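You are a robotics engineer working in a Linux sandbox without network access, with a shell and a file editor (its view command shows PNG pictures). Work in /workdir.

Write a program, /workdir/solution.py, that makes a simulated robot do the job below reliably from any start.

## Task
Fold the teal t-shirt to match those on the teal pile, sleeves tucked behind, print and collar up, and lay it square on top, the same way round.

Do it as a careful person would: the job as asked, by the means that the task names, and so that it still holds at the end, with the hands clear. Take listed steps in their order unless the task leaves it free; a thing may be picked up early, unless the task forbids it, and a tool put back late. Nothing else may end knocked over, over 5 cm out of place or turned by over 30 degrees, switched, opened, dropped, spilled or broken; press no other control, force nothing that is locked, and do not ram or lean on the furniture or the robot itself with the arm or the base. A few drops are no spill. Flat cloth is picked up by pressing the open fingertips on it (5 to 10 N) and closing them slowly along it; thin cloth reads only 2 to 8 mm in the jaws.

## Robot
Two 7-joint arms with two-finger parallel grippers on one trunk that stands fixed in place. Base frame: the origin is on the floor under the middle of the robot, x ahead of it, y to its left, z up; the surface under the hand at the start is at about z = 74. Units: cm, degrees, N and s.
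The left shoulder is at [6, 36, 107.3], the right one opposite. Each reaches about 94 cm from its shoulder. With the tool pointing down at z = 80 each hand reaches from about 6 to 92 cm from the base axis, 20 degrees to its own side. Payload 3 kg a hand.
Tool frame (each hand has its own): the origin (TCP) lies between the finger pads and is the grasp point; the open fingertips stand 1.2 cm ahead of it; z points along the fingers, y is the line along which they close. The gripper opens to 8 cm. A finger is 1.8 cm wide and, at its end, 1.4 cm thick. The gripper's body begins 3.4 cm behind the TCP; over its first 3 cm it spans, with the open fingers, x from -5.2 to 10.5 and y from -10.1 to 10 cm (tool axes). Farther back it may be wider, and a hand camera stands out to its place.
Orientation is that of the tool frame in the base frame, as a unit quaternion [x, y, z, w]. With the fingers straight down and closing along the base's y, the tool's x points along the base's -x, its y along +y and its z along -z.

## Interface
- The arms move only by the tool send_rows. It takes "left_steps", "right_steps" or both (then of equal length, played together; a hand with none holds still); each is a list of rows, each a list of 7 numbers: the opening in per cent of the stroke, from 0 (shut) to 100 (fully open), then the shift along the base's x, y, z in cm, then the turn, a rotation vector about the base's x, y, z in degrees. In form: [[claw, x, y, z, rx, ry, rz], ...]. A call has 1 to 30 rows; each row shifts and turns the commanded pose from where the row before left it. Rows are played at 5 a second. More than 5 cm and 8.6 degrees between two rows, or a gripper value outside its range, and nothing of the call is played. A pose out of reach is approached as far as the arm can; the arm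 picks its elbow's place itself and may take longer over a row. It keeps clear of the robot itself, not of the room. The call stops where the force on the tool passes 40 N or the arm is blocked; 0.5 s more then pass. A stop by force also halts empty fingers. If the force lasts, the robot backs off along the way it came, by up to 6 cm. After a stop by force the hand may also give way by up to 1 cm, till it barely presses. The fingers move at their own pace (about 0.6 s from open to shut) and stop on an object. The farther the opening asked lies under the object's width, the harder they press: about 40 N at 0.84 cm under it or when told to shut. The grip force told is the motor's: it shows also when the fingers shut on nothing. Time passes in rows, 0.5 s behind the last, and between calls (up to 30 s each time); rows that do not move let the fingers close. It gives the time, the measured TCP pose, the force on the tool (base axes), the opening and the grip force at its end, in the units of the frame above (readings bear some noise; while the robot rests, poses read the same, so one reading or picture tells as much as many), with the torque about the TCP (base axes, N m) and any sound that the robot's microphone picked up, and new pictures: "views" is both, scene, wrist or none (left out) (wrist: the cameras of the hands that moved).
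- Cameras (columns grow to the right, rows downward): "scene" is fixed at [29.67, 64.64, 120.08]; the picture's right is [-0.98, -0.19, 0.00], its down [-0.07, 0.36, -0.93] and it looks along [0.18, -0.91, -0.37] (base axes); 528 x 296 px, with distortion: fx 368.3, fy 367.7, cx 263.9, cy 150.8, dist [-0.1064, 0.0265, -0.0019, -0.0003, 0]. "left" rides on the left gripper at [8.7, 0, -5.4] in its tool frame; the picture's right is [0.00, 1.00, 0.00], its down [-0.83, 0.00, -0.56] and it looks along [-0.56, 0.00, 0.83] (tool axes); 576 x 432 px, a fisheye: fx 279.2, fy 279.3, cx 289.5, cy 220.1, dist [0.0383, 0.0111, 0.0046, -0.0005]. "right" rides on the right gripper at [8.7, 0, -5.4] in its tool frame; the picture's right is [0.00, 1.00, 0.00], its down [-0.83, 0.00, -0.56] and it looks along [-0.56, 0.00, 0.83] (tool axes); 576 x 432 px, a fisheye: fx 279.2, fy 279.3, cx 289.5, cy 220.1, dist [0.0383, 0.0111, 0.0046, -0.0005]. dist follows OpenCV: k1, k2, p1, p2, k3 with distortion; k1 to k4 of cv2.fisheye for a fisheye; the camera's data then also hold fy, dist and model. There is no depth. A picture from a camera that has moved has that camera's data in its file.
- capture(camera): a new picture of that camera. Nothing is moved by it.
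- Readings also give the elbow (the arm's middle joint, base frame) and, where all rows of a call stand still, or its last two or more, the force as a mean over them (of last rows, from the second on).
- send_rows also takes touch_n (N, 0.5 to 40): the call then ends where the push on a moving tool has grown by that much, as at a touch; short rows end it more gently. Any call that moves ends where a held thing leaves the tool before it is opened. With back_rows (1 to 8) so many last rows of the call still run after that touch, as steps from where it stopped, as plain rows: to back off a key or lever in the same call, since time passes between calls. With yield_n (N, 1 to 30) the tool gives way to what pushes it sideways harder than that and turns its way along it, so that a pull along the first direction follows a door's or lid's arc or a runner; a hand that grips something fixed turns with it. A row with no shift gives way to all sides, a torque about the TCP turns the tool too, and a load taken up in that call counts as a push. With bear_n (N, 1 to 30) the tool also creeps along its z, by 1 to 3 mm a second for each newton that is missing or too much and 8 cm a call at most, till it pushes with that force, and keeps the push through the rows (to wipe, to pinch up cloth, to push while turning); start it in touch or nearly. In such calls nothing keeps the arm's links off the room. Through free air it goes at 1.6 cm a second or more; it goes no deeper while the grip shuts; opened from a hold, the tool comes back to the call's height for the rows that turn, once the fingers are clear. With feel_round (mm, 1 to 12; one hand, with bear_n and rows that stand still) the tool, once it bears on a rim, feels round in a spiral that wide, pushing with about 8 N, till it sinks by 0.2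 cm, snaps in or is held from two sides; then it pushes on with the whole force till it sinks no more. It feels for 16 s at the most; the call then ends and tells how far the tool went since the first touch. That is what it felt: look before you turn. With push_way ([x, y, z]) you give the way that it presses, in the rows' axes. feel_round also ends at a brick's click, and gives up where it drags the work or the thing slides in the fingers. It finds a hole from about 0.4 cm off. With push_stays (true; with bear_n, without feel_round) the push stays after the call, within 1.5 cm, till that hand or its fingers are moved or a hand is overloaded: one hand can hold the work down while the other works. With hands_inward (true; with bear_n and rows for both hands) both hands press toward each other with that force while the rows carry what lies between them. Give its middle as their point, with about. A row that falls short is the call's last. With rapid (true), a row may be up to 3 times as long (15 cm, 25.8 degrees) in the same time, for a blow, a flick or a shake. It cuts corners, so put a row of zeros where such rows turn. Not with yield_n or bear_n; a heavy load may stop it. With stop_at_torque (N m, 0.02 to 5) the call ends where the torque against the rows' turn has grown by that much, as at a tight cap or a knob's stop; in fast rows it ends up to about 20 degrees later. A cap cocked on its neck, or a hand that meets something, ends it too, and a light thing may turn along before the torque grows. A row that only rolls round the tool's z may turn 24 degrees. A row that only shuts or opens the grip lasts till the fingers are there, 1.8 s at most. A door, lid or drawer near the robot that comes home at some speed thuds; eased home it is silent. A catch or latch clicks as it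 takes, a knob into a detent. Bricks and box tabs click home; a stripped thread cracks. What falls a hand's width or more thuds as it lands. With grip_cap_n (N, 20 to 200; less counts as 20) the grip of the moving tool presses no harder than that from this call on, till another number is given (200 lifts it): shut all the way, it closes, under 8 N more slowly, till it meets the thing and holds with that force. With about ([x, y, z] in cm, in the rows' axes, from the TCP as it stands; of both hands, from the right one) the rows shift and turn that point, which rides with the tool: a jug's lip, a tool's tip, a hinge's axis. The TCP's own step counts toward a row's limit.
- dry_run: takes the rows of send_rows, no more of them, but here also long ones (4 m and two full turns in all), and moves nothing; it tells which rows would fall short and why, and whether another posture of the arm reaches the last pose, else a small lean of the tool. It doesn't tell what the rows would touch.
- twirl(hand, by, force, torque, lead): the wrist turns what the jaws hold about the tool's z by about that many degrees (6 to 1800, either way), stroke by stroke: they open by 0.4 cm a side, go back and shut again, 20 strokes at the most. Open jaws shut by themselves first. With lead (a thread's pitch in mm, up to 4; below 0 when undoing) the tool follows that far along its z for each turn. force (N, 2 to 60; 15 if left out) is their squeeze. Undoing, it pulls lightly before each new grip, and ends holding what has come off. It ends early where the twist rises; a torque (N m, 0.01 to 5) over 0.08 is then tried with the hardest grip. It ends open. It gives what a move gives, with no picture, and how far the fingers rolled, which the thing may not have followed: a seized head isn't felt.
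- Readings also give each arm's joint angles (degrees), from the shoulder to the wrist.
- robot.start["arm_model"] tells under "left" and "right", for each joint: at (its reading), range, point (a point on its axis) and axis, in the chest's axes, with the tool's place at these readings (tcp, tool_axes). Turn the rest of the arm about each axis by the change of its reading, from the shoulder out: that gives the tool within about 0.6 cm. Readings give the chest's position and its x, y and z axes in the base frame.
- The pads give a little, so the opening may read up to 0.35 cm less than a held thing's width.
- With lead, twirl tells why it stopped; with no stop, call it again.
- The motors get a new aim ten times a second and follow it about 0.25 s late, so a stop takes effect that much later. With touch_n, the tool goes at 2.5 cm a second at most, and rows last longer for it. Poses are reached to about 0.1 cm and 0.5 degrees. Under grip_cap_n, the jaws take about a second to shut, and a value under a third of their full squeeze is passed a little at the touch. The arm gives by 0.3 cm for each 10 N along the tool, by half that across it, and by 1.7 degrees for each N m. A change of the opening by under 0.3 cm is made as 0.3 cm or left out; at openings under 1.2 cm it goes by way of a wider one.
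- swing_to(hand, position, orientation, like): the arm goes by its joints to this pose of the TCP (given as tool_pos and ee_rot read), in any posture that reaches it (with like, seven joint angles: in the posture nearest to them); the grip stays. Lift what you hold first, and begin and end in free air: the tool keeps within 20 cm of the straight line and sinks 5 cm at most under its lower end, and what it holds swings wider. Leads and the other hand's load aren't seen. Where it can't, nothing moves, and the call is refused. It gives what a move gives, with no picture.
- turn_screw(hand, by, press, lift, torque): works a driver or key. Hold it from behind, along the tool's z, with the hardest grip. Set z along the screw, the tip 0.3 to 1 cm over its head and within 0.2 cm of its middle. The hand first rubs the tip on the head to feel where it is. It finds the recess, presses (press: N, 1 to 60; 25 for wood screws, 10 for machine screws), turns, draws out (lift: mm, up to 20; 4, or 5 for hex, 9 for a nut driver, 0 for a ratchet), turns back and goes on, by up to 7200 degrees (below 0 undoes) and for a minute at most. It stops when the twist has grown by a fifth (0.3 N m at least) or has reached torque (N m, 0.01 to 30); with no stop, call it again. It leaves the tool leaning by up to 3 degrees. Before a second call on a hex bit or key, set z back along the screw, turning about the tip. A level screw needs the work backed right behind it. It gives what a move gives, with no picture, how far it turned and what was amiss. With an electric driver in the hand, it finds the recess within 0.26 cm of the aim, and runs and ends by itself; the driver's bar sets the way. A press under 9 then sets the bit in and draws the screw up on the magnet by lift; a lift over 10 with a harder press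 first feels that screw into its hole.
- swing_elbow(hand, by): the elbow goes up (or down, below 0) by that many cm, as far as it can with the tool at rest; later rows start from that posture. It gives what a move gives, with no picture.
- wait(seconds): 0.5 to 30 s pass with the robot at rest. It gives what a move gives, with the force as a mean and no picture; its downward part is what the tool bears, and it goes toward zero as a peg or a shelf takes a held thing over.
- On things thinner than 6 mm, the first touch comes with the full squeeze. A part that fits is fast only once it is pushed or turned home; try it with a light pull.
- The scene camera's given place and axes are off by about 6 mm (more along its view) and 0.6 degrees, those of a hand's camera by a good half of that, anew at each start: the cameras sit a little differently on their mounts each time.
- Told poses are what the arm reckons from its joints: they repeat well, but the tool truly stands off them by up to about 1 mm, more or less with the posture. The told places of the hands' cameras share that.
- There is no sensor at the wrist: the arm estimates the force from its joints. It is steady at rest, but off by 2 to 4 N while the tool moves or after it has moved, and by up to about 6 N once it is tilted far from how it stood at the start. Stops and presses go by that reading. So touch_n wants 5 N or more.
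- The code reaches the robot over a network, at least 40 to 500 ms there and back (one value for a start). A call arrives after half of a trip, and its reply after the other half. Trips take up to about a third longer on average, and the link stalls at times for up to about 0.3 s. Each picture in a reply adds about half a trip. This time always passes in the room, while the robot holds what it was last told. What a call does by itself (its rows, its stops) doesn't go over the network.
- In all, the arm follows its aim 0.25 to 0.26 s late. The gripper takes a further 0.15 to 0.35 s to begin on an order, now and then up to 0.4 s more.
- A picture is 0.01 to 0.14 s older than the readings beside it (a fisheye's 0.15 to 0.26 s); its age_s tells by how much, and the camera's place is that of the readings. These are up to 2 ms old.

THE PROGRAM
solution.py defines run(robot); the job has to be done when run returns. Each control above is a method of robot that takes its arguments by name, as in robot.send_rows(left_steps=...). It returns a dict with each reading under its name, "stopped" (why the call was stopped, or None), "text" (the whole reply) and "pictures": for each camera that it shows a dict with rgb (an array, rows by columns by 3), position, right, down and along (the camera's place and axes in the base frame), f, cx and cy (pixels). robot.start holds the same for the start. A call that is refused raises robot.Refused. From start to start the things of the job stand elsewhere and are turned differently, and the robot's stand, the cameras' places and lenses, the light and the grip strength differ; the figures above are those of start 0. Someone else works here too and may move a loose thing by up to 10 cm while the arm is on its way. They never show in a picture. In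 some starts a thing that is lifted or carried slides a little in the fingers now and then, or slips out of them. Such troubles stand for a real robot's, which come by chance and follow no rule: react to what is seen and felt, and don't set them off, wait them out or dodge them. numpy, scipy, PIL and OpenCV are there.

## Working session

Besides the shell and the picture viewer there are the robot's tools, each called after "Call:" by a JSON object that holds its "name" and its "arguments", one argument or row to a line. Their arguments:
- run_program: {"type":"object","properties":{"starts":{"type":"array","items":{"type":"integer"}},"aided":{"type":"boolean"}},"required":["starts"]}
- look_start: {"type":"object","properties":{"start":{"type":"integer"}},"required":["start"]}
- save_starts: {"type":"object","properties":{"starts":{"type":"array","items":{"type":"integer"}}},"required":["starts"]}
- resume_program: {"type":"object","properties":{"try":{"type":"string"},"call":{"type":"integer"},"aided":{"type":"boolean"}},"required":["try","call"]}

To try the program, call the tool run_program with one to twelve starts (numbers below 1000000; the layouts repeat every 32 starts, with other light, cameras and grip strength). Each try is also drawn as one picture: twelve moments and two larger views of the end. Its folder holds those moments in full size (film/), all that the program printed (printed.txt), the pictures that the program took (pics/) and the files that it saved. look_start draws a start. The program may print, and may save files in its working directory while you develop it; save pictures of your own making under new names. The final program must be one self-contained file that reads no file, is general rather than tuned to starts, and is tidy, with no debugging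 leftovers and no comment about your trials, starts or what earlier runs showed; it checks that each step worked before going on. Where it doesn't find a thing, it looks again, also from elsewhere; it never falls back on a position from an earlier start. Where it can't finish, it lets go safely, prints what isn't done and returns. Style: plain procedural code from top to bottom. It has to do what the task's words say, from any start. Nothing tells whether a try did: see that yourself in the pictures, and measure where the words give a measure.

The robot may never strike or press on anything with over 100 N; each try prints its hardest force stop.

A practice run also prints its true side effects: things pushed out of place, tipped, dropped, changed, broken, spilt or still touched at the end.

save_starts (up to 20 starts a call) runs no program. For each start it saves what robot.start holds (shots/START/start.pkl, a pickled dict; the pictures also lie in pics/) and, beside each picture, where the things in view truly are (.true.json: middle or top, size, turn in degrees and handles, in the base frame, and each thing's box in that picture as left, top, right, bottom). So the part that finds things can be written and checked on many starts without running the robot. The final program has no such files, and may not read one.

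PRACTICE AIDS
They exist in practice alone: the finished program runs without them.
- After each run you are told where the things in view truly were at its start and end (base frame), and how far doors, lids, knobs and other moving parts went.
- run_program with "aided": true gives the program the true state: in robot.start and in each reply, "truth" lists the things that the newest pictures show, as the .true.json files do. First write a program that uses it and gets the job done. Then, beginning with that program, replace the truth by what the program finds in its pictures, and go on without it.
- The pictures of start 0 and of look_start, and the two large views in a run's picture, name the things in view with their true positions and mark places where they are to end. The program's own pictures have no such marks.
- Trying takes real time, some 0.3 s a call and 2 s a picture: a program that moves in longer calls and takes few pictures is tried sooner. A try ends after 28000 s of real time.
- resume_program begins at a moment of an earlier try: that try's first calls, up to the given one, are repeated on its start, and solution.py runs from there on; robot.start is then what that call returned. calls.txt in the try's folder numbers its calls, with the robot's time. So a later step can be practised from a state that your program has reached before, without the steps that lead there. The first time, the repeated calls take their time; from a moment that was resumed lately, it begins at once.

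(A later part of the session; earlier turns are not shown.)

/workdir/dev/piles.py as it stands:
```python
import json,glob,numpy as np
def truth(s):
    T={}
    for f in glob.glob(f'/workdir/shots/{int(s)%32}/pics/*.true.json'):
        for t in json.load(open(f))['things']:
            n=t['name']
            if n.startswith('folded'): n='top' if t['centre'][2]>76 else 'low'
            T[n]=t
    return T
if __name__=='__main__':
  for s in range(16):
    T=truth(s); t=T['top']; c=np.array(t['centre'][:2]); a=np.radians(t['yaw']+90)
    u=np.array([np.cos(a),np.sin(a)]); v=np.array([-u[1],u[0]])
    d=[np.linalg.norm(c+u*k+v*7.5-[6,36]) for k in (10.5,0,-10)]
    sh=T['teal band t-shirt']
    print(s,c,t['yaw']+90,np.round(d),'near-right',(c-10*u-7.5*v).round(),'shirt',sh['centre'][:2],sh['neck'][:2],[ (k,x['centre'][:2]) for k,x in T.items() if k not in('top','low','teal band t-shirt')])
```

```bash
cd /workdir; sed -n 420,780p solution.py
```

```text
        with suppress(Trouble):
            move(robot, {hand: [changed(aim[hand], [0, 0, -drop])] for hand in holding}, step=2)
    play(robot, {hand: [changed(aim[hand], opening=max(3, aim[hand][6]))] * 3 for hand in HANDS})
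    for hand in 2 * sorted(HANDS, key=lambda hand: -aim[hand][0]):
        with suppress(Trouble, robot.Refused):
            move(robot, {hand: [changed(aim[hand], [0, 0, max(0, TABLE + 14 - aim[hand][2])])]})
            withdraw(robot, hand)
    if any(np.linalg.norm((aim[hand] - LOOKOUT[hand])[:3]) > 2 for hand in HANDS):
        raise Trouble('the hands cannot go back')


def attempt(robot, step, *arguments):
    """Tells whether the step ran through; if not, the hands are empty and back at their lookouts."""
    try:
        step(robot, *arguments)
        return True
    except (Trouble, robot.Refused) as trouble:
        print('Looking again:', trouble)
        let_go(robot)
        return False


def release_path(pose, onward, opening, sweep):
    """Opens a little and strokes the upright end of the cloth over with the trailing finger."""
    stations = [(0, 0), (0.3, 0), (0.6, 0), (0.3 + sweep / 2, 0), (sweep, 0), (sweep + 0.1, 1), (sweep + 0.2, 2), (sweep + 0.3, 3)]
    return [changed(pose, onward * s + [0, 0, z], opening) for s, z in stations]


def slide(robot, start, shift, turn, force):
    """Presses the right hand's open fingertips on what lies under the start, and shifts and turns it."""
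    move(robot, {'right': [start]})
    play(robot, {'right': [start] * 7}, bear_n=force)
    start = aim['right']
    count = 3 + int(max(abs(turn) / 7.5, np.linalg.norm(shift) / 0.8))
    play(robot, {'right': [start + np.r_[shift, 0, turn, 0, 0, 0] * k / count for k in range(1, count + 1)]}, bear_n=force)
    move(robot, {'right': [changed(aim['right'], [0, 0, 2]), changed(aim['right'], [0, 0, 14])]})


# ---------------------------------------------------------------- folding

def overhang(frame, side, line):
    """For each hand, the point (u, v) of the side's edge that it has to fold over v = line."""
    far, near = HANDS[::side]
    p = local(frame, frame['outline'])
    upper = p[p[:, 0] > frame['length'] * 0.55]
    tip = upper[np.argmax(side * upper[:, 1])]
    edges = {near: (2.2, side_at(frame, 2.2, side)), far: (tip[0] - 0.5, tip[1])}
    return {hand: edge for hand, edge in edges.items() if side * (edge[1] - line) > 2.2}


def fold_side(robot, frame, side, line, edges):
    """Folds a side over v = line: one hand takes the hem's corner, the other the sleeve's tip."""
    near = HANDS[::side][1]
    outward = way(frame, 0, side)
    spots = {hand: (at(frame, *edge, TABLE + 0.3), frame['angle'], 0, *(CORNER_PINCH if hand == near else SLEEVE_PINCH))
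             for hand, edge in edges.items()}
    offsets = grasp(robot, frame['outline'], spots, outward)
    paths = {}
    for hand in edges:
        slack, height, pitch, roll = (0.1, 0.9, 0, 0) if hand == near else (0.7, 1.5 if side > 0 else 1.9, 6, side * 19)
        held = local(frame, aim[hand][:3] - offsets[hand])[1]
        end = changed(aim[hand], way(frame, 0, 2 * (line + side * slack - held)) + [0, 0, height])
        end[3:6] = frame['angle'], pitch, roll
        end[3:6] = within_reach(hand, changed(end, -outward * 2.3), (0, 0, 1))[3:6]
        paths[hand] = arc(aim[hand], end, 0.85, 20) + release_path(end, -outward, opening=2, sweep=2)
    play(robot, paths)
    plans = {}
    for hand in edges:
        if hand == near:
            plans[hand] = [changed(aim[hand], -outward * 6), changed(aim[hand], [2, 0, 2] - outward * 14), LOOKOUT[hand]]
        else:
            up = changed(aim[hand], [0, 0, 8])
            plans[hand] = [up, np.r_[up[:3] + [-4, 0, 14] + outward * 30, frame['angle'], 0, 0, 8], LOOKOUT[hand]]
    move(robot, plans)


def fold_sides(robot, pile):
    """Folds both sides in, each measured from the opposite edge. Gives the strip's frame."""
    outline = look_at_shirt(robot, TABLE + 0.3)
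    frame = fit_frame(outline, shirt_angle(outline), (0.05, 0.48))
    width = pile['width'] + 0.3
    for side, part, line in ((1, (0.05, 0.48), (frame['width'] + width) / 2 + 0.55), (-1, (0.1, 0.8), -width)):
        for _ in range(5):
            frame = fit_frame(outline, frame['angle'], part, share=(1 - side) / 2)
            edges = overhang(frame, side, line)
            if not edges:
                break
            attempt(robot, fold_side, frame, side, line, edges)
            outline = look_at_shirt(robot, TABLE + 0.5, outline.mean(0))
        else:
            raise Trouble('a side of the shirt does not stay folded')
    return fit_frame(outline, frame['angle'])


def fold_hem(robot, strip, pile):
    """Lays the hem on the shoulders. The hands lean apart so that the arms have room, and
    first tow the strip away from the back wall if it lies too near to it."""
    ahead = way(strip, 1, 0)
    left, right = side_at(strip, 2.5, 1), side_at(strip, 2.5, -1)
    half = max(7.1, (left - right) / 2 - 2.1)
    spots = {hand: (at(strip, 0, (left + right) / 2 + SIDE[hand] * half, TABLE + 0.6), 80 * SIDE[hand], 32, *HEM_PINCH)
             for hand in HANDS}
    for hand, (point, yaw, pitch, opening, _, _) in spots.items():
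        above = point + way(strip, 10, 7 * SIDE[hand]) + [0, 0, 11]
        take_posture(robot, hand, np.r_[above, yaw, pitch, 0, opening], [45, 20, 0, 145, 90, 20, 15])
    offsets = grasp(robot, strip['outline'], spots, -ahead)
    tow = at(strip, strip['length'], 0, 0)[0] + 11 - pile['back']
    crease = (strip['length'] - HEM_SETBACK + np.clip(tow - 1, 0, 1.2)) / 2
    held = {hand: local(strip, aim[hand][:3] - offsets[hand])[0] for hand in HANDS}
    travel = {hand: 2 * crease - u - max(2.4, u) for hand, u in held.items()}
    if tow > 0:
        move(robot, {hand: [changed(aim[hand], [0, 0, 1] - ahead * d) for d in (0, tow)] for hand in HANDS}, step=1.2)
    paths = {}
    for hand in HANDS:
        end = changed(aim[hand], ahead * travel[hand])
        end[2], end[5] = TABLE + 2.6, 0
        end[3:6] = within_reach(hand, changed(end, ahead * 1.3), (0, 0, 1))[3:6]
        paths[hand] = arc(aim[hand], end, 0.75, 28)
    play(robot, paths)
    move(robot, {hand: release_path(aim[hand], ahead, opening=2.5, sweep=1) for hand in HANDS}, step=1.2)
    move(robot, {hand: [changed(aim[hand], [0, SIDE[hand], 6]), changed(aim[hand], [(55 - aim[hand][0]) / 2, 9 * SIDE[hand], 15])]
                 for hand in HANDS})
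    withdraw(robot, 'right', 'left')


def fold_in_half(robot, strip, pile):
    """Gives the packet's frame, with its origin on the crease."""
    for _ in range(4):
        attempt(robot, fold_hem, strip, pile)
        frame = fit_frame(look_at_shirt(robot, TABLE + 1.2, at(strip, 0.65 * strip['length'], 0, 0)), strip['angle'])
        if frame['length'] < pile['length'] + 6:
            return frame
        if frame['length'] < strip['length'] - 5:
            break
        strip = frame
    raise Trouble('the hem does not lie on the shoulders')


# ---------------------------------------------------------------- laying it on the pile

def turn_packet(robot, packet, goal):
    """Twists the packet on the table to the goal, with its crease far."""
    start = np.r_[at(packet, packet['length'] * 0.45, 0, TABLE + 1.6), packet['angle'] + 180, 0, 0, 8]
    move(robot, {'left': [changed(LOOKOUT['left'], [0, 18, 0])]})
    take_posture(robot, 'right', changed(start, [0, 0, 14]), [15, 20, 20, 130, 0, 30, 35 - start[3]])
    slide(robot, changed(start, [0, 0, 1]), goal - start[:2], -start[3], force=9)
    withdraw(robot, 'right')


def look_at_packet(robot, last, angle):
    outline = look_at_shirt(robot, TABLE + 1.2, last)
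    return fit_frame(outline, box_angle(outline, angle))


def turn_round(robot, packet, pile):
    """Gives the packet's frame once it lies beside the pile with its crease far."""
    goal = np.array([66, max(-6, middle(pile)[1] + 32)])
    for _ in range(4):
        if abs(packet['angle'] + 180) < 15 and np.linalg.norm(middle(packet)[:2] - goal) < 7:
            return packet
        if attempt(robot, turn_packet, packet, goal):
            packet = look_at_packet(robot, goal, -180)
        else:
            packet = look_at_packet(robot, middle(packet), packet['angle'])
    raise Trouble('the folded shirt does not turn round')


def shoulder_line(packet, half):
    """How far the packet reaches from its crease at that distance from its middle."""
    p = local(packet, packet['outline'])
    return np.mean([p[abs(p[:, 1] - v) < 0.4, 0].max() for v in (-half, half)])


def take_corners(robot, packet, depth):
    """Takes shoulders and hem together at both corners, that far in from the shoulders' edge.
    Gives the poses of the grip and its measures."""
    half = max(6.9, packet['width'] / 2 - 2.3)
    end = shoulder_line(packet, half)
    corners = {hand: at(packet, end, -SIDE[hand] * half, TABLE + 0.9) for hand in HANDS}
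    spots = {hand: (corners[hand], packet['angle'] + 90, CARRY_PITCH[hand], depth + 0.3, 0.3, 0.8) for hand in HANDS}
    for hand, joints in (('left', [10, 30, 20, 120, 0, 30, -65]), ('right', [0, 30, 25, 120, 20, 30, 75])):
        point, yaw, pitch, opening, _, _ = spots[hand]
        take_posture(robot, hand, np.r_[point + [0, 7 * SIDE[hand], 11], yaw, pitch, 0, opening], joints)
    grasp(robot, packet['outline'], spots, way(packet, 1, 0))
    return dict(aim, half=half, end=end)


def over_table(packet, grip, *stations):
    """Plans for both hands through stations (towards the crease, up), measured from the grip."""
    return {hand: [changed(grip[hand], way(packet, -inward, 0) + [0, 0, z]) for inward, z in stations] for hand in HANDS}


def put_back(robot, packet, grip, reason, *stations):
    """Lays the packet's open end down where it was taken, and gives the try up."""
    move(robot, over_table(packet, grip, *stations, (2.5, 3), (1.5, 1.2)), 2)
    play(robot, {hand: release_path(aim[hand], way(packet, 1, 0), opening=2.6, sweep=1.5) for hand in HANDS})
    raise Trouble(reason)


def lift_end(robot, packet, grip):
    """Lifts the open end a little and looks whether every layer has come along."""
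    picture = move(robot, over_table(packet, grip, (0.3, 3), (2, 6), (5.5, 7.5)), 1.2, 'wrist')['left']
    beneath = tealness_over(picture, packet, TABLE + 0.5, (grip['end'] - 3.5, grip['end']), (-grip['half'], grip['half']))
    if np.mean(beneath > 0.1) > 0.15 or not all(map(holds, HANDS)):
        put_back(robot, packet, grip, 'a layer of the shirt stayed on the table')


def over_pile(pile, half, u, z, roll):
    """Both hands' poses at u over the pile, leant so as to be within reach and off the wall,
    and high enough for the lower fingertip to clear the pile."""
    left = np.r_[at(pile, u, half, z), pile['angle'] - 90, CARRY_PITCH['left'], roll, 0]
    right = np.r_[at(pile, u, -half, z), pile['angle'] - 90, CARRY_PITCH['right'], roll, 0]
    room = right[1] - pile['wall'] - 6
    right[4] = np.clip(3 * (room - 3), 0, right[4])
    left[4] -= CARRY_PITCH['right'] - right[4]
    if room < 4:
        right[3] = -90 + np.clip(pile['angle'], -max(0, 5 * room), max(0, 5 * room))
    left[1], right[1] = left[1] + max(0, -room), right[1] + max(0, -room)
    for _ in range(60):
        if stretch('right', right) < SPAN[0] and right[5] > -25:
            right[5] -= 1
        if stretch('left', left) > SPAN[1] and left[5] < 25:
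            left[4:6] += (-1, 0) if left[4] > -40 else (0, 1)
    left[1] += 1.3 * max(0, stretch('left', left) - SPAN[1] - 0.8)
    for pose in (left, right):
        pose[2] = max(z, pile['top'] + 1.1 + abs(np.sin(np.radians(pose[4:6]))) @ (0.9, 3.4))
    return {'left': left, 'right': right}


def laying_line(pile, half, u, z):
    """The pile's frame, swung to the left as far as the left hand needs to reach u."""
    for angle in range(20):
        line = dict(pile, angle=pile['angle'] + angle)
        line['origin'] = (at(pile, 5, 0, 0) - way(line, 5, 0))[:2]
        if stretch('left', over_pile(line, half, u, z, 0)['left']) < SPAN[1] + 0.3:
            break
    return line


def along_pile(frame, half, stations, hands=HANDS):
    """Plans for those hands through stations (u, z, roll, opening) over the pile."""
    return {hand: [changed(over_pile(frame, half, u, z, roll)[hand], opening=opening) for u, z, roll, opening in stations]
            for hand in hands}


def release_on_pile(robot, frame, half, u, depth, hands):
    """Opens by degrees at u, dips out from under a corner that may be caught on a pad, and
    strokes the cloth that was held over to the far edge."""
    z = frame['top'] + RELEASE_HEIGHT
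    move(robot, along_pile(frame, half, [(u, z, 0, 0)], hands), step=0.6)
    loosen = [(0, 0, 2.6), (0.3, 0, 2.6), (0.6, 0, 4), (1.2, 0, 4)]
    dip = [(1.2, -1.6, 4)] * 2 + [(0.4, -1.6, 4)] * 2 + [(0.4, 0, 4)]
    stroke = [(1.8, 0, 4), (depth + 1.5, 0, 4), (depth + 1.8, 3, 4)]
    move(robot, along_pile(frame, half, [(u + on, z + up, 0, opening) for on, up, opening in loosen + dip + stroke], hands), step=1)
    move(robot, {hand: [changed(aim[hand], [-3, 2, 8], 8), changed(aim[hand], [-6, 14 + 6 * SIDE[hand], 16], 8)] for hand in hands})


def lay_packet(robot, packet, pile, depth):
    """Lifts the packet till it hangs, sets its crease on the pile's near edge and draws the
    collar to the far edge. If it had to be laid askew, the right hand draws it square."""
    grip = take_corners(robot, packet, depth)
    lift_end(robot, packet, grip)
    half, hanging = grip['half'], grip['end'] - depth
    first, high = 0.3 + (pile['length'] - packet['length']) / 2, pile['top'] + hanging
    last, low = first + hanging + 0.3, pile['top'] + RELEASE_HEIGHT
    line = laying_line(pile, half, last + 1, low)
    raised = (9, high + 4 - grip['left'][2])
    move(robot, over_table(packet, grip, raised), step=1.8)
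    picture = move(robot, along_pile(line, half, [(first - 1, high + 4, -10, 0)]), step=2, views='wrist')['left']
    pile_offset = print_offset(picture, pile, pile['top'] - 0.7, 5, pile['length'] + 2)
    if not all(map(holds, HANDS)) or any(abs(pile_offset) > (2, 2, 8)):
        put_back(robot, packet, grip, 'the shirt has slipped or the pile has moved', raised, (hanging - 2, hanging))
    slope = np.linspace([first, high, -10, 0], [last - 2, low + 1.5, 0, 0], 5)
    move(robot, along_pile(line, half, [*slope, (last, low, 0, 0)]), step=1.3)
    if line['angle'] == pile['angle']:
        release_on_pile(robot, pile, half, last, depth, HANDS)
    else:
        release_on_pile(robot, line, half, last, depth, ['left'])
        release_on_pile(robot, pile, half, last, depth, ['right'])
    withdraw(robot, 'left', 'right')


def put_on_pile(robot, packet, strip, pile):
    """Carries the packet over; each further try takes more of the hem into the grip."""
    for overlap in (2.2, 3.2, 4.2):
        packet = turn_round(robot, packet, pile)
        pile.update(look_at_pile(robot, middle(pile), pile['wall'], pile['top']))
        hem_short = max(2.8, 2 * packet['length'] - strip['length'])
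        if attempt(robot, lay_packet, packet, pile, min(7.6, hem_short + overlap)):
            return
        packet = look_at_packet(robot, middle(packet), packet['angle'])
        if abs(packet['length'] - pile['length']) > 5 or packet['width'] > pile['width'] + 5:
            raise Trouble('the folded shirt has come undone')
    raise Trouble('the folded shirt cannot be carried to the pile')


# ---------------------------------------------------------------- tidying

def look_at_result(robot, pile):
    """The offset (u, v, turn) of the shirt on the pile, and how much the pile's outline has grown."""
    now = look_at_pile(robot, middle(pile), pile['wall'], pile['top'] + 1.5)
    offset = print_offset(now['picture'], pile, pile['top'] + 2, 3, pile['length'] - 3) - (0.4, 0, 0)
    if np.isinf(offset[0]):
        raise Trouble('the print does not show on top of the pile')
    return offset, max(now['width'] - pile['width'], now['length'] - pile['length'])


def stroke_collar(robot, pile, offset):
    """Brushes collar and shoulders flat with the open fingertips, without pressing on the shirt."""
    for v in (-2.3, 2.3):
        path = [on_pile(pile, u + offset[0], v + offset[1], z) for u, z in COLLAR_STROKE]
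        move(robot, {'right': [changed(path[0], [0, 0, 6]), changed(path[0], [0, 0, 1])]})
        move(robot, {'right': [*path, changed(path[-1], way(pile, 1, 0) + [0, 0, 3])]}, step=1)
        move(robot, {'right': [changed(aim['right'], [0, 0, 5])]})


def nudge(robot, pile, offset):
    """Slides the shirt back by its offset; the cloth follows only part of the hand's way."""
    start = on_pile(pile, pile['length'] / 2 + offset[0], offset[1], 3, offset[2])
    move(robot, {'right': [changed(start, [0, 0, 8])]})
    back = -np.clip(1.4 * offset, (-2.2, -2.2, -14), (2.2, 2.2, 14))
    slide(robot, start, way(pile, *back[:2])[:2], back[2], force=6)


def tidy(robot, pile):
    """Flattens the collar and squares the shirt up with the pile."""
    offset, growth = look_at_result(robot, pile)
    attempt(robot, stroke_collar, pile, offset)
    offset, growth = look_at_result(robot, pile)
    for _ in range(2):
        if any(abs(offset) > WELL_PLACED):
            attempt(robot, nudge, pile, offset)
            offset, growth = look_at_result(robot, pile)
    if any(abs(offset) > STILL_SQUARE) or growth > 3.5:
        raise Trouble('the shirt does not lie square on the pile')


# ---------------------------------------------------------------- the job

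def run(robot):
    note(robot.start)
    try:
        pile = survey(robot)
        strip = fold_sides(robot, pile)
        packet = fold_in_half(robot, strip, pile)
        put_on_pile(robot, packet, strip, pile)
        tidy(robot, pile)
    except (Trouble, robot.Refused) as trouble:
        print('Not done, the shirt does not lie folded on the pile:', trouble)
        try:
            let_go(robot)
        except (Trouble, robot.Refused) as trouble:
            print('The hands could not be taken back:', trouble)
```

```bash
cd /workdir/dev; cat seq.py | head -40; python seq.py 041:9218 041:5133 041:7169; ls ../runs/041_start9218/pics | tail -20
```

```text
# all ortho views of the late pictures of one unaided run
import sys,glob,json,cv2,numpy as np
import main as M
src=open('judge.py').read().split("run,S=")[0]; exec(src)
rows=[]
for arg in sys.argv[1:]:
    run,s=arg.split(':'); s=int(s); x,y,a=P[s%32]; A=M.axes(a+90); d=f'../runs/{run}_start{s}'
    K=11;N=320; r,c=np.mgrid[:N,:N]; uv=np.dstack([(N/2-r)/K,(N/2-c)/K]); grid=np.array([x,y])+uv@A
    fs=sorted(glob.glob(d+'/pics/*.png')); last_left=max(i for i,f in enumerate(fs) if 'left' in f)
    tiles=[]
    lefts=[f for f in fs if 'left' in f]
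    p=load(lefts[-4]); g=np.array([66,max(-6,y+32)])+uv@M.axes(180); 
    for f,z,gr in [(lefts[-4],75.2,g)]+[(f,79.6,grid) for f in fs[last_left+2:]]:
        im=M.top_view(load(f),z,gr); im=np.clip(im*min(2.2,150/np.median(im.max(-1))),0,255).astype('u1')[:,:,::-1].copy()
        if z>76: cv2.rectangle(im,(int(N/2-9.45*K),int(N/2-11.45*K)),(int(N/2+9.45*K),int(N/2+11.45*K)),(0,255,255),1)
        cv2.putText(im,'%d %s'%(s,f.split('/')[-1][:3]),(5,20),0,0.6,(255,255,255),2); tiles.append(im)
    rows.append(np.hstack((tiles+[tiles[0]*0]*6)[:6]))
cv2.imwrite('/workdir/pics/m.png',np.vstack(rows))
066_left.json
066_left.png
066_right.json
066_right.png
070_left.json
070_left.png
070_right.json
070_right.png
073_left.json
073_left.png
073_right.json
073_right.png
082_right.json
082_right.png
091_right.json
091_right.png
098_right.json
098_right.png
105_right.json
105_right.png
```

View /workdir/pics/m.png

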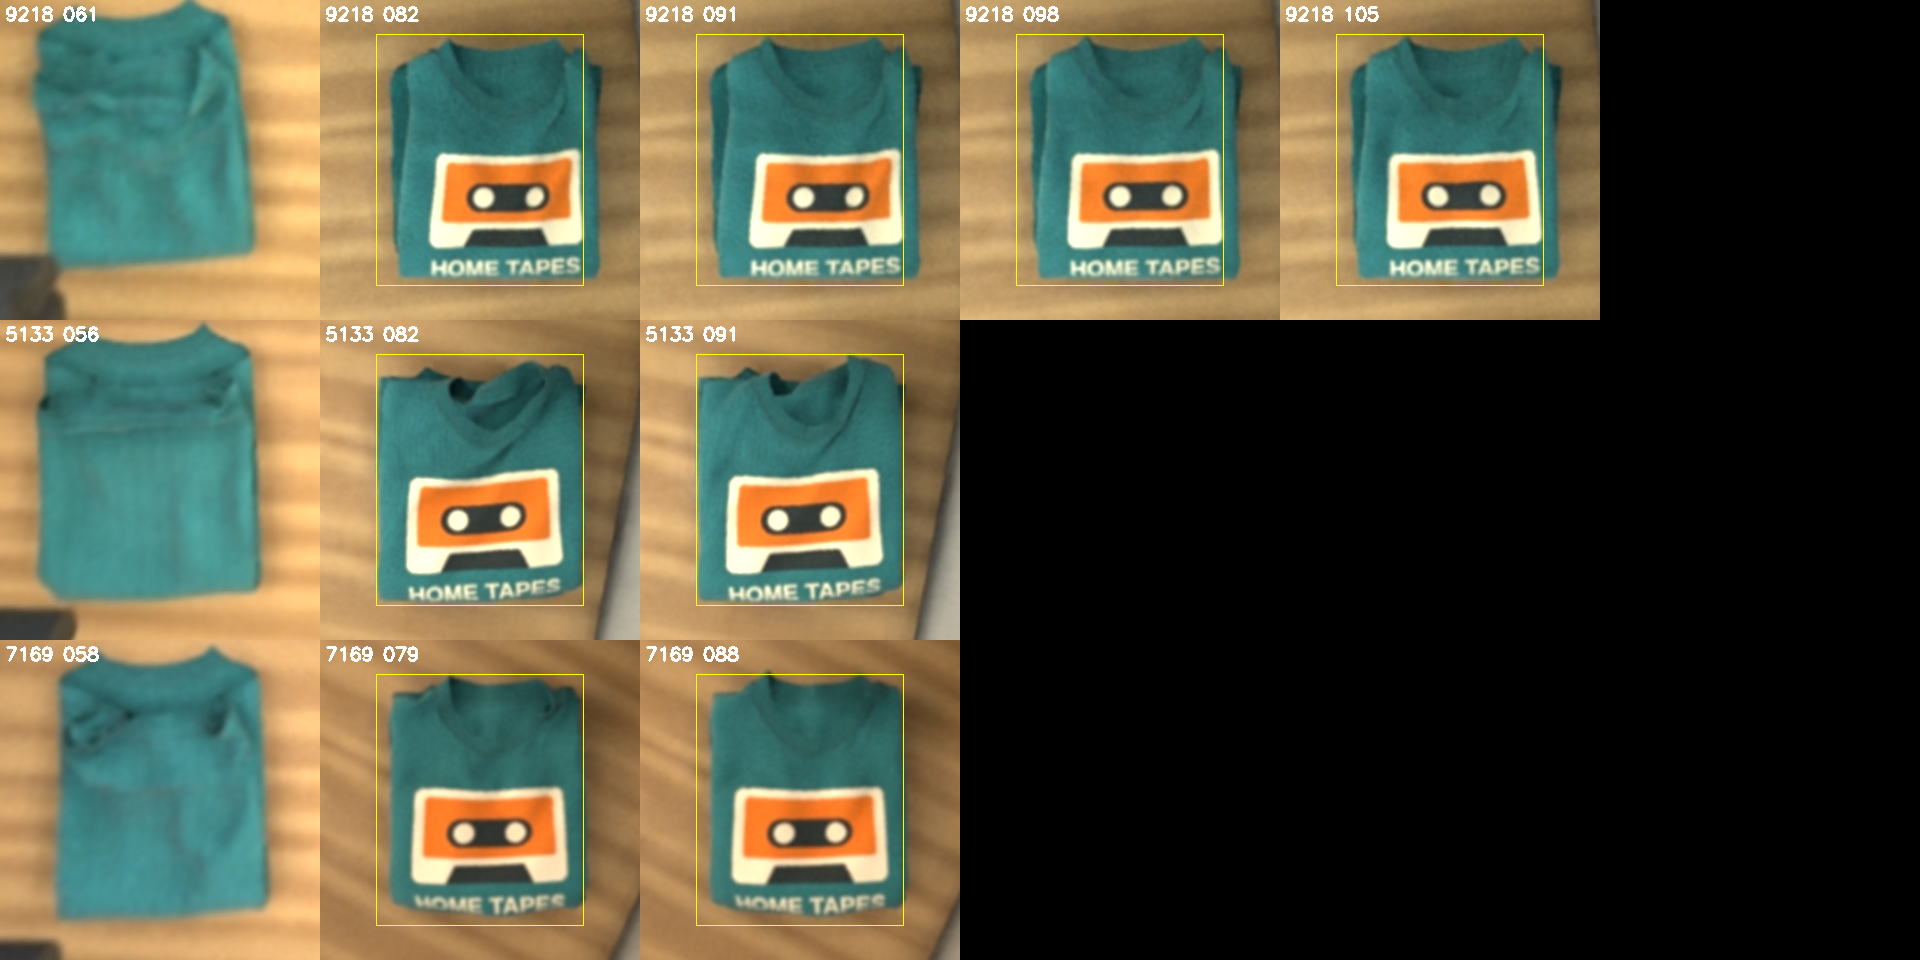

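Call:
{"name": "run_program", "arguments": {
  "starts": [640000,123459,222245,333351,444457,555563,666668,777774,888881,905011,150038,70014]
}}

```text
start 640000: the program ran to its end; ended at 196 s after 63 calls; force stops 0; side effects: none; picture: runs/042_start640000/film.png
truly, at the start (base frame, cm): teal band t-shirt middle [52.3, 1.8, 74.2], its own corners (two of the hem, then the upper outer ends) [[31.8, -18.1, 74.2], [27.0, 14.9, 74.2], [60.0, 28.5, 74.3], [67.4, -21.5, 74.3]], the middle of its top edge [72.4, 4.8, 74.2], 100% lying open; folded teal t-shirt middle [47.7, -47.4, 77.1], turned -72.0 degrees; folded teal t-shirt middle [48.6, -46.3, 75.0], turned -74.0 degrees; cleaning caddy middle [45.5, 44.0, 75.3], turned -90.0 degrees
truly, at the end (base frame, cm): teal band t-shirt middle [46.6, -48.1, 79.4], its own corners (two of the hem, then the upper outer ends) [[55.7, -41.2, 78.7], [56.0, -48.9, 79.3], [45.4, -44.6, 80.2], [49.5, -52.3, 79.1]], the middle of its top edge [57.0, -44.0, 78.3], 28% lying open; folded teal t-shirt middle [47.7, -47.3, 77.1], turned -72.0 degrees; folded teal t-shirt middle [48.6, -46.3, 75.0], turned -74.0 degrees

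start 123459: the program ran to its end; ended at 206 s after 63 calls; force stops 0; side effects: none; picture: runs/042_start123459/film.png
truly, at the start (base frame, cm): teal band t-shirt middle [53.7, 6.5, 74.2], its own corners (two of the hem, then the upper outer ends) [[35.5, -15.5, 74.2], [27.1, 16.7, 74.2], [58.4, 33.8, 74.3], [71.2, -15.0, 74.3]], the middle of its top edge [73.3, 11.6, 74.2], 100% lying open; folded teal t-shirt middle [43.4, -38.2, 77.1], turned -103.0 degrees; folded teal t-shirt middle [44.4, -38.3, 75.0], turned -105.0 degrees; cleaning caddy middle [45.6, 49.0, 75.3], turned -90.0 degrees
truly, at the end (base frame, cm): teal band t-shirt middle [43.0, -38.1, 79.4], its own corners (two of the hem, then the upper outer ends) [[52.4, -36.7, 79.1], [51.2, -43.3, 79.2], [46.5, -33.3, 79.5], [44.3, -44.4, 79.1]], the middle of its top edge [53.3, -41.8, 78.3], 27% lying open; folded teal t-shirt middle [43.4, -38.2, 77.1], turned -103.0 degrees; folded teal t-shirt middle [44.4, -38.3, 75.0], turned -105.0 degrees

start 222245: the program ran to its end; ended at 191 s after 63 calls; force stops 1, the hardest at 40 N; side effects: none; picture: runs/042_start222245/film.png
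truly, at the start (base frame, cm): teal band t-shirt middle [55.9, 3.4, 74.2], its own corners (two of the hem, then the upper outer ends) [[37.7, -18.6, 74.2], [29.3, 13.7, 74.2], [60.7, 30.7, 74.3], [73.3, -18.2, 74.3]], the middle of its top edge [75.5, 8.5, 74.2], 100% lying open; folded teal t-shirt middle [40.5, -34.1, 77.1], turned -92.0 degrees; folded teal t-shirt middle [41.5, -34.0, 75.0], turned -94.0 degrees; cleaning caddy middle [45.5, 49.0, 75.3], turned -90.0 degrees
truly, at the end (base frame, cm): teal band t-shirt middle [40.7, -34.0, 79.4], its own corners (two of the hem, then the upper outer ends) [[51.9, -31.9, 79.3], [50.9, -36.7, 79.1], [42.6, -28.2, 80.5], [40.1, -40.5, 79.1]], the middle of its top edge [50.9, -32.9, 79.2], 26% lying open; folded teal t-shirt middle [40.5, -33.9, 77.1], turned -92.0 degrees; folded teal t-shirt middle [41.5, -33.8, 75.0], turned -94.0 degrees

start 333351: the program ran to its end; ended at 193 s after 63 calls; force stops 0; side effects: none; picture: runs/042_start333351/film.png
truly, at the start (base frame, cm): teal band t-shirt middle [55.0, 4.9, 74.2], its own corners (two of the hem, then the upper outer ends) [[29.7, -8.2, 74.2], [34.5, 24.7, 74.2], [70.0, 28.2, 74.3], [62.7, -21.7, 74.3]], the middle of its top edge [75.1, 2.0, 74.2], 100% lying open; cleaning caddy middle [45.6, 49.0, 75.3], turned -90.0 degrees; folded teal t-shirt middle [43.4, -36.1, 77.1], turned -99.0 degrees; folded teal t-shirt middle [44.4, -36.4, 75.0], turned -101.0 degrees
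truly, at the end (base frame, cm): teal band t-shirt middle [42.8, -36.6, 79.3], its own corners (two of the hem, then the upper outer ends) [[52.9, -34.6, 79.2], [51.3, -41.3, 79.1], [46.3, -32.1, 79.6], [42.9, -40.5, 79.0]], the middle of its top edge [54.0, -38.7, 78.3], 28% lying open; folded teal t-shirt middle [43.4, -36.1, 77.1], turned -99.0 degrees; folded teal t-shirt middle [44.4, -36.4, 75.0], turned -101.0 degrees

start 444457: the program ran to its end; ended at 198 s after 63 calls; force stops 1, the hardest at 40 N; side effects: none; picture: runs/042_start444457/film.png
truly, at the start (base frame, cm): teal band t-shirt middle [50.8, -2.1, 74.2], its own corners (two of the hem, then the upper outer ends) [[27.4, -18.3, 74.2], [28.0, 15.0, 74.2], [62.7, 22.9, 74.3], [61.8, -27.5, 74.2]], the middle of its top edge [71.1, -2.5, 74.2], 100% lying open; folded teal t-shirt middle [39.2, -33.1, 77.1], turned -83.0 degrees; folded teal t-shirt middle [40.4, -32.2, 75.0], turned -86.0 degrees; cleaning caddy middle [45.5, 49.0, 75.3], turned -90.0 degrees
truly, at the end (base frame, cm): teal band t-shirt middle [38.7, -33.0, 79.3], its own corners (two of the hem, then the upper outer ends) [[48.6, -27.9, 79.2], [49.5, -36.3, 79.5], [40.3, -28.1, 80.0], [38.7, -36.8, 79.3]], the middle of its top edge [49.5, -33.0, 78.7], 28% lying open; folded teal t-shirt middle [39.2, -33.1, 77.1], turned -83.0 degrees; folded teal t-shirt middle [40.4, -32.2, 75.0], turned -86.0 degrees

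start 555563: the program ran to its end; ended at 184 s after 62 calls; force stops 0; side effects: none; picture: runs/042_start555563/film.png
truly, at the start (base frame, cm): teal band t-shirt middle [52.3, 6.0, 74.2], its own corners (two of the hem, then the upper outer ends) [[30.0, -11.7, 74.2], [28.4, 21.6, 74.2], [62.6, 31.8, 74.3], [65.0, -18.6, 74.3]], the middle of its top edge [72.6, 7.0, 74.2], 100% lying open; folded teal t-shirt middle [43.7, -38.0, 77.1], turned -82.0 degrees; folded teal t-shirt middle [44.9, -37.0, 75.0], turned -85.0 degrees; cleaning caddy middle [45.6, 49.0, 75.3], turned -90.0 degrees
truly, at the end (base frame, cm): teal band t-shirt middle [43.2, -38.1, 79.5], its own corners (two of the hem, then the upper outer ends) [[52.2, -33.3, 79.5], [54.0, -40.8, 79.2], [43.2, -34.6, 79.8], [42.9, -41.1, 78.6]], the middle of its top edge [53.3, -36.3, 79.0], 27% lying open; folded teal t-shirt middle [43.7, -38.0, 77.1], turned -82.0 degrees; folded teal t-shirt middle [44.9, -37.0, 75.0], turned -85.0 degrees

start 666668: the program ran to its end; ended at 198 s after 62 calls; force stops 0; side effects: none; picture: runs/042_start666668/film.png
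truly, at the start (base frame, cm): teal band t-shirt middle [48.7, 5.1, 74.2], its own corners (two of the hem, then the upper outer ends) [[26.1, -12.2, 74.2], [25.1, 21.1, 74.2], [59.4, 30.7, 74.3], [60.9, -19.7, 74.3]], the middle of its top edge [69.0, 5.7, 74.2], 100% lying open; folded teal t-shirt middle [43.9, -39.9, 77.1], turned -79.0 degrees; folded teal t-shirt middle [45.0, -38.7, 75.0], turned -82.0 degrees; cleaning caddy middle [45.6, 49.0, 75.3], turned -90.0 degrees
truly, at the end (base frame, cm): teal band t-shirt middle [43.0, -40.0, 79.4], its own corners (two of the hem, then the upper outer ends) [[52.4, -34.8, 79.1], [52.9, -42.3, 79.2], [43.5, -37.3, 79.5], [46.2, -41.9, 78.7]], the middle of its top edge [53.8, -39.0, 78.3], 28% lying open; folded teal t-shirt middle [43.9, -39.9, 77.1], turned -79.0 degrees; folded teal t-shirt middle [45.0, -38.7, 75.0], turned -82.0 degrees

start 777774: the program ran to its end; ended at 211 s after 63 calls; force stops 1, the hardest at 40 N; side effects: none; picture: runs/042_start777774/film.png
truly, at the start (base frame, cm): teal band t-shirt middle [51.4, 3.6, 74.2], its own corners (two of the hem, then the upper outer ends) [[28.8, -13.8, 74.2], [27.7, 19.5, 74.2], [62.0, 29.2, 74.2], [63.7, -21.2, 74.3]], the middle of its top edge [71.7, 4.3, 74.2], 100% lying open; folded teal t-shirt middle [39.3, -38.9, 77.1], turned -81.0 degrees; folded teal t-shirt middle [40.4, -37.8, 75.0], turned -83.0 degrees; cleaning caddy middle [45.6, 49.0, 75.3], turned -90.0 degrees
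truly, at the end (base frame, cm): teal band t-shirt middle [39.0, -39.5, 79.4], its own corners (two of the hem, then the upper outer ends) [[47.5, -35.5, 79.4], [48.1, -40.0, 79.6], [40.2, -34.4, 79.5], [41.2, -44.9, 79.0]], the middle of its top edge [49.9, -37.2, 78.8], 26% lying open; folded teal t-shirt middle [39.3, -38.9, 77.1], turned -81.0 degrees; folded teal t-shirt middle [40.4, -37.8, 75.0], turned -84.0 degrees

start 888881: the program ran to its end; ended at 197 s after 63 calls; force stops 0; side effects: none; picture: runs/042_start888881/film.png
truly, at the start (base frame, cm): teal band t-shirt middle [57.4, 0.7, 74.2], its own corners (two of the hem, then the upper outer ends) [[34.3, -16.1, 74.2], [34.2, 17.2, 74.2], [68.8, 26.0, 74.3], [69.0, -24.5, 74.3]], the middle of its top edge [77.7, 0.8, 74.2], 100% lying open; folded teal t-shirt middle [54.7, -39.9, 77.1], turned -80.0 degrees; cleaning caddy middle [45.6, 49.0, 75.3], turned -90.0 degrees; folded teal t-shirt middle [55.8, -38.7, 75.0], turned -83.0 degrees
truly, at the end (base frame, cm): teal band t-shirt middle [54.1, -39.2, 79.6], its own corners (two of the hem, then the upper outer ends) [[61.5, -34.7, 79.0], [63.3, -40.6, 79.2], [55.4, -33.2, 79.5], [58.2, -41.6, 79.7]], the middle of its top edge [65.0, -38.8, 78.3], 26% lying open; folded teal t-shirt middle [54.7, -39.9, 77.1], turned -80.0 degrees; folded teal t-shirt middle [55.8, -38.7, 75.0], turned -83.0 degrees

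start 905011: the program ran to its end; ended at 202 s after 63 calls; force stops 1, the hardest at 40 N; side effects: none; picture: runs/042_start905011/film.png
truly, at the start (base frame, cm): teal band t-shirt middle [55.0, -3.3, 74.2], its own corners (two of the hem, then the upper outer ends) [[32.5, -20.7, 74.2], [31.3, 12.6, 74.2], [65.6, 22.4, 74.3], [67.4, -28.1, 74.3]], the middle of its top edge [75.3, -2.5, 74.2], 100% lying open; folded teal t-shirt middle [50.2, -45.2, 77.1], turned -97.0 degrees; folded teal t-shirt middle [51.2, -45.5, 75.0], turned -100.0 degrees; cleaning caddy middle [50.5, 44.0, 75.3], turned -90.0 degrees
truly, at the end (base frame, cm): teal band t-shirt middle [48.7, -46.2, 79.3], its own corners (two of the hem, then the upper outer ends) [[58.9, -43.5, 79.2], [57.4, -50.6, 79.1], [49.9, -42.3, 80.6], [49.2, -50.7, 79.3]], the middle of its top edge [59.9, -47.1, 79.2], 27% lying open; folded teal t-shirt middle [50.2, -45.2, 77.1], turned -97.0 degrees; folded teal t-shirt middle [51.2, -45.5, 75.0], turned -100.0 degrees

start 150038: the program ran to its end; ended at 283 s after 89 calls; force stops 0; side effects: none; picture: runs/042_start150038/film.png
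truly, at the start (base frame, cm): teal band t-shirt middle [55.0, 5.8, 74.2], its own corners (two of the hem, then the upper outer ends) [[30.4, -8.6, 74.2], [33.5, 24.5, 74.2], [68.8, 29.8, 74.3], [64.0, -20.5, 74.3]], the middle of its top edge [75.2, 3.8, 74.2], 100% lying open; folded teal t-shirt middle [40.5, -35.1, 77.1], turned -81.0 degrees; folded teal t-shirt middle [41.7, -34.0, 75.0], turned -84.0 degrees; cleaning caddy middle [45.5, 49.0, 75.3], turned -90.0 degrees
truly, at the end (base frame, cm): teal band t-shirt middle [40.1, -35.3, 79.4], its own corners (two of the hem, then the upper outer ends) [[50.0, -29.0, 79.1], [49.8, -36.1, 79.4], [39.1, -30.3, 79.4], [42.1, -38.8, 79.1]], the middle of its top edge [50.0, -34.2, 79.1], 26% lying open; folded teal t-shirt middle [40.5, -35.1, 77.1], turned -81.0 degrees; folded teal t-shirt middle [41.7, -34.0, 75.0], turned -84.0 degrees
Looking again: a layer of the shirt stayed on the table

start 70014: the program ran to its end; ended at 198 s after 64 calls; force stops 0; side effects: none; picture: runs/042_start70014/film.png
truly, at the start (base frame, cm): teal band t-shirt middle [53.0, 9.6, 74.2], its own corners (two of the hem, then the upper outer ends) [[32.8, -10.6, 74.2], [27.5, 22.3, 74.2], [60.2, 36.4, 74.3], [68.4, -13.4, 74.3]], the middle of its top edge [73.0, 12.9, 74.2], 100% lying open; folded teal t-shirt middle [40.1, -34.9, 77.1], turned -84.0 degrees; folded teal t-shirt middle [41.3, -34.1, 75.0], turned -86.0 degrees; cleaning caddy middle [45.6, 54.0, 75.3], turned -90.0 degrees
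truly, at the end (base frame, cm): teal band t-shirt middle [39.6, -35.2, 79.3], its own corners (two of the hem, then the upper outer ends) [[49.1, -30.0, 79.3], [49.5, -37.6, 79.1], [40.9, -30.1, 80.1], [41.1, -39.9, 79.1]], the middle of its top edge [49.0, -35.2, 78.8], 27% lying open; folded teal t-shirt middle [40.1, -35.0, 77.1], turned -84.0 degrees; folded teal t-shirt middle [41.3, -34.1, 75.0], turned -86.0 degrees
```

```bash
cd /workdir/dev; S="640000 123459 222245 333351 444457 555563 666668 777774 888881 905011 150038 70014"; python judge.py 042 $S; for s in 222245 444457 777774 905011; do echo "== $s"; ls ../runs/042_start$s; grep -n -i "stop\|force" ../runs/042_start$s/calls.txt | head; sed -n 1,70p ../runs/042_start$s/calls.txt | awk '{printf "%s:%s%s ", $1,$2,($4=="swing_to"?"S":"")}'; echo; done
```

```text
640000 pile u -10.5..10.7 v -8.8..9.0 | end u -11.0..11.2 v -10.2..9.0 
123459 pile u -10.1..10.6 v -8.7..8.8 | end u -9.9..11.5 v -9.2..8.9 
222245 pile u -10.2..10.6 v -8.6..9.0 | end u -10.2..11.5 v -8.8..8.8 
333351 pile u -10.7..10.5 v -9.2..8.8 | end u -10.7..11.5 v -10.6..8.7 
444457 pile u -10.7..16.0 v -8.8..16.0 | end u -10.7..11.3 v -9.2..10.1 
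555563 pile u -10.8..10.9 v -9.0..9.2 | end u -10.4..11.3 v -9.8..9.8 
666668 pile u -10.8..10.6 v -8.8..9.2 | end u -11.3..11.1 v -9.5..9.9 
777774 pile u -10.7..10.5 v -8.8..9.1 | end u -10.4..11.6 v -9.8..8.6 
888881 pile u -10.3..16.0 v -8.9..16.0 | end u -10.7..12.0 v -8.8..10.2 
905011 pile u -11.1..10.0 v -9.1..8.7 | end u -11.8..10.8 v -11.1..8.2 
150038 pile u -10.8..10.7 v -9.0..8.8 | end u -10.3..10.4 v -10.1..9.0 Looking again: a layer of the shirt stayed on the table

70014 pile u -10.8..10.7 v -9.2..9.1 | end u -10.7..11.6 v -10.0..9.2 
== 222245
calls.txt
film
film.png
pics
printed.txt
solution.py
1:2.4 2:4.5 3:6.6 4:9.5 5:11.1 6:14.3 7:17.1 8:18.6 9:23.3 10:24.8 11:29.0 12:40.0 13:45.3 14:46.7 15:50.8 16:52.2 17:56.2 18:63.4 19:68.8 20:70.2 21:72.6S 22:74.9S 23:77.1 24:78.4 25:83.0 26:84.4 27:90.6 28:93.6 29:95.6 30:97.8S 31:99.6S 32:101.0 33:102.8 34:107.4S 35:109.4 36:111.4 37:117.8 38:119.5 39:121.9S 40:124.2 41:126.1 42:129.6S 43:132.4S 44:134.4 45:135.8 46:141.0 47:144.2 48:147.3 49:153.8 50:159.1 51:159.9 52:165.2 53:167.6 54:170.4S 55:173.0S 56:174.6 57:177.2 58:180.8 59:181.8 60:183.4 61:187.0 62:188.0 63:190.5 
== 444457
calls.txt
film
film.png
pics
printed.txt
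solution.py
1:2.6 2:4.7 3:6.9 4:9.8 5:11.2 6:17.9 7:20.8 8:22.2 9:27.1 10:28.6 11:33.0 12:39.7 13:45.1 14:46.6 15:51.0 16:52.4 17:56.8 18:63.4 19:68.8 20:70.2 21:72.7S 22:75.1S 23:77.4 24:78.9 25:87.2 26:93.4 27:100.5 28:102.5 29:104.7S 30:106.6S 31:108.5 32:110.5 33:114.9S 34:116.4 35:118.4 36:124.3 37:126.0 38:128.7S 39:131.0 40:133.0 41:136.5S 42:139.2S 43:141.3 44:142.7 45:147.4 46:150.6 47:153.7 48:160.4 49:161.2 50:166.6 51:167.5 52:173.0 53:175.2 54:178.0S 55:180.6S 56:182.2 57:184.7 58:188.2 59:189.2 60:190.9 61:194.5 62:195.6 63:198.0 
== 777774
calls.txt
film
film.png
pics
printed.txt
solution.py
1:2.7 2:5.3 3:7.8 4:10.9 5:12.6 6:18.4 7:21.5 8:23.2 9:28.6 10:30.6 11:35.3 12:46.6 13:52.3 14:54.0 15:58.5 16:60.4 17:64.9 18:71.8 19:77.3 20:78.9 21:81.8S 22:84.5S 23:87.0 24:89.1 25:93.9 26:100.4 27:103.3 28:105.4 29:107.8S 30:109.9S 31:112.1 32:114.2 33:118.8S 34:121.0 35:123.3 36:129.6 37:131.6 38:134.2S 39:136.7 40:139.0 41:142.8S 42:145.8S 43:148.1 44:149.9 45:155.2 46:158.7 47:161.9 48:168.8 49:169.9 50:175.8 51:176.9 52:182.8 53:185.2 54:187.9S 55:190.6S 56:192.6 57:195.5 58:199.4 59:200.7 60:202.5 61:206.2 62:207.5 63:210.2 
== 905011
calls.txt
film
film.png
pics
printed.txt
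solution.py
1:2.4 2:4.9 3:7.0 4:9.8 5:11.3 6:15.3 7:18.2 8:19.6 9:24.2 10:25.6 11:29.4 12:40.5 13:45.9 14:47.3 15:51.5 16:52.9 17:56.6 18:67.7 19:73.0 20:74.4 21:76.8S 22:79.0S 23:81.2 24:82.6 25:86.2 26:87.9 27:94.1 28:101.1 29:103.7 30:105.8S 31:107.6S 32:109.7 33:111.6 34:116.1S 35:117.5 36:119.5 37:125.6 38:127.9 39:131.1S 40:133.3 41:135.6 42:139.0S 43:141.9S 44:143.9 45:145.3 46:151.0 47:154.3 48:157.1 49:163.5 50:169.0 51:169.9 52:175.9 53:178.3 54:181.4S 55:183.9S 56:186.2 57:188.8 58:192.4 59:193.6 60:195.2 61:198.7 62:199.8 63:202.3 
```

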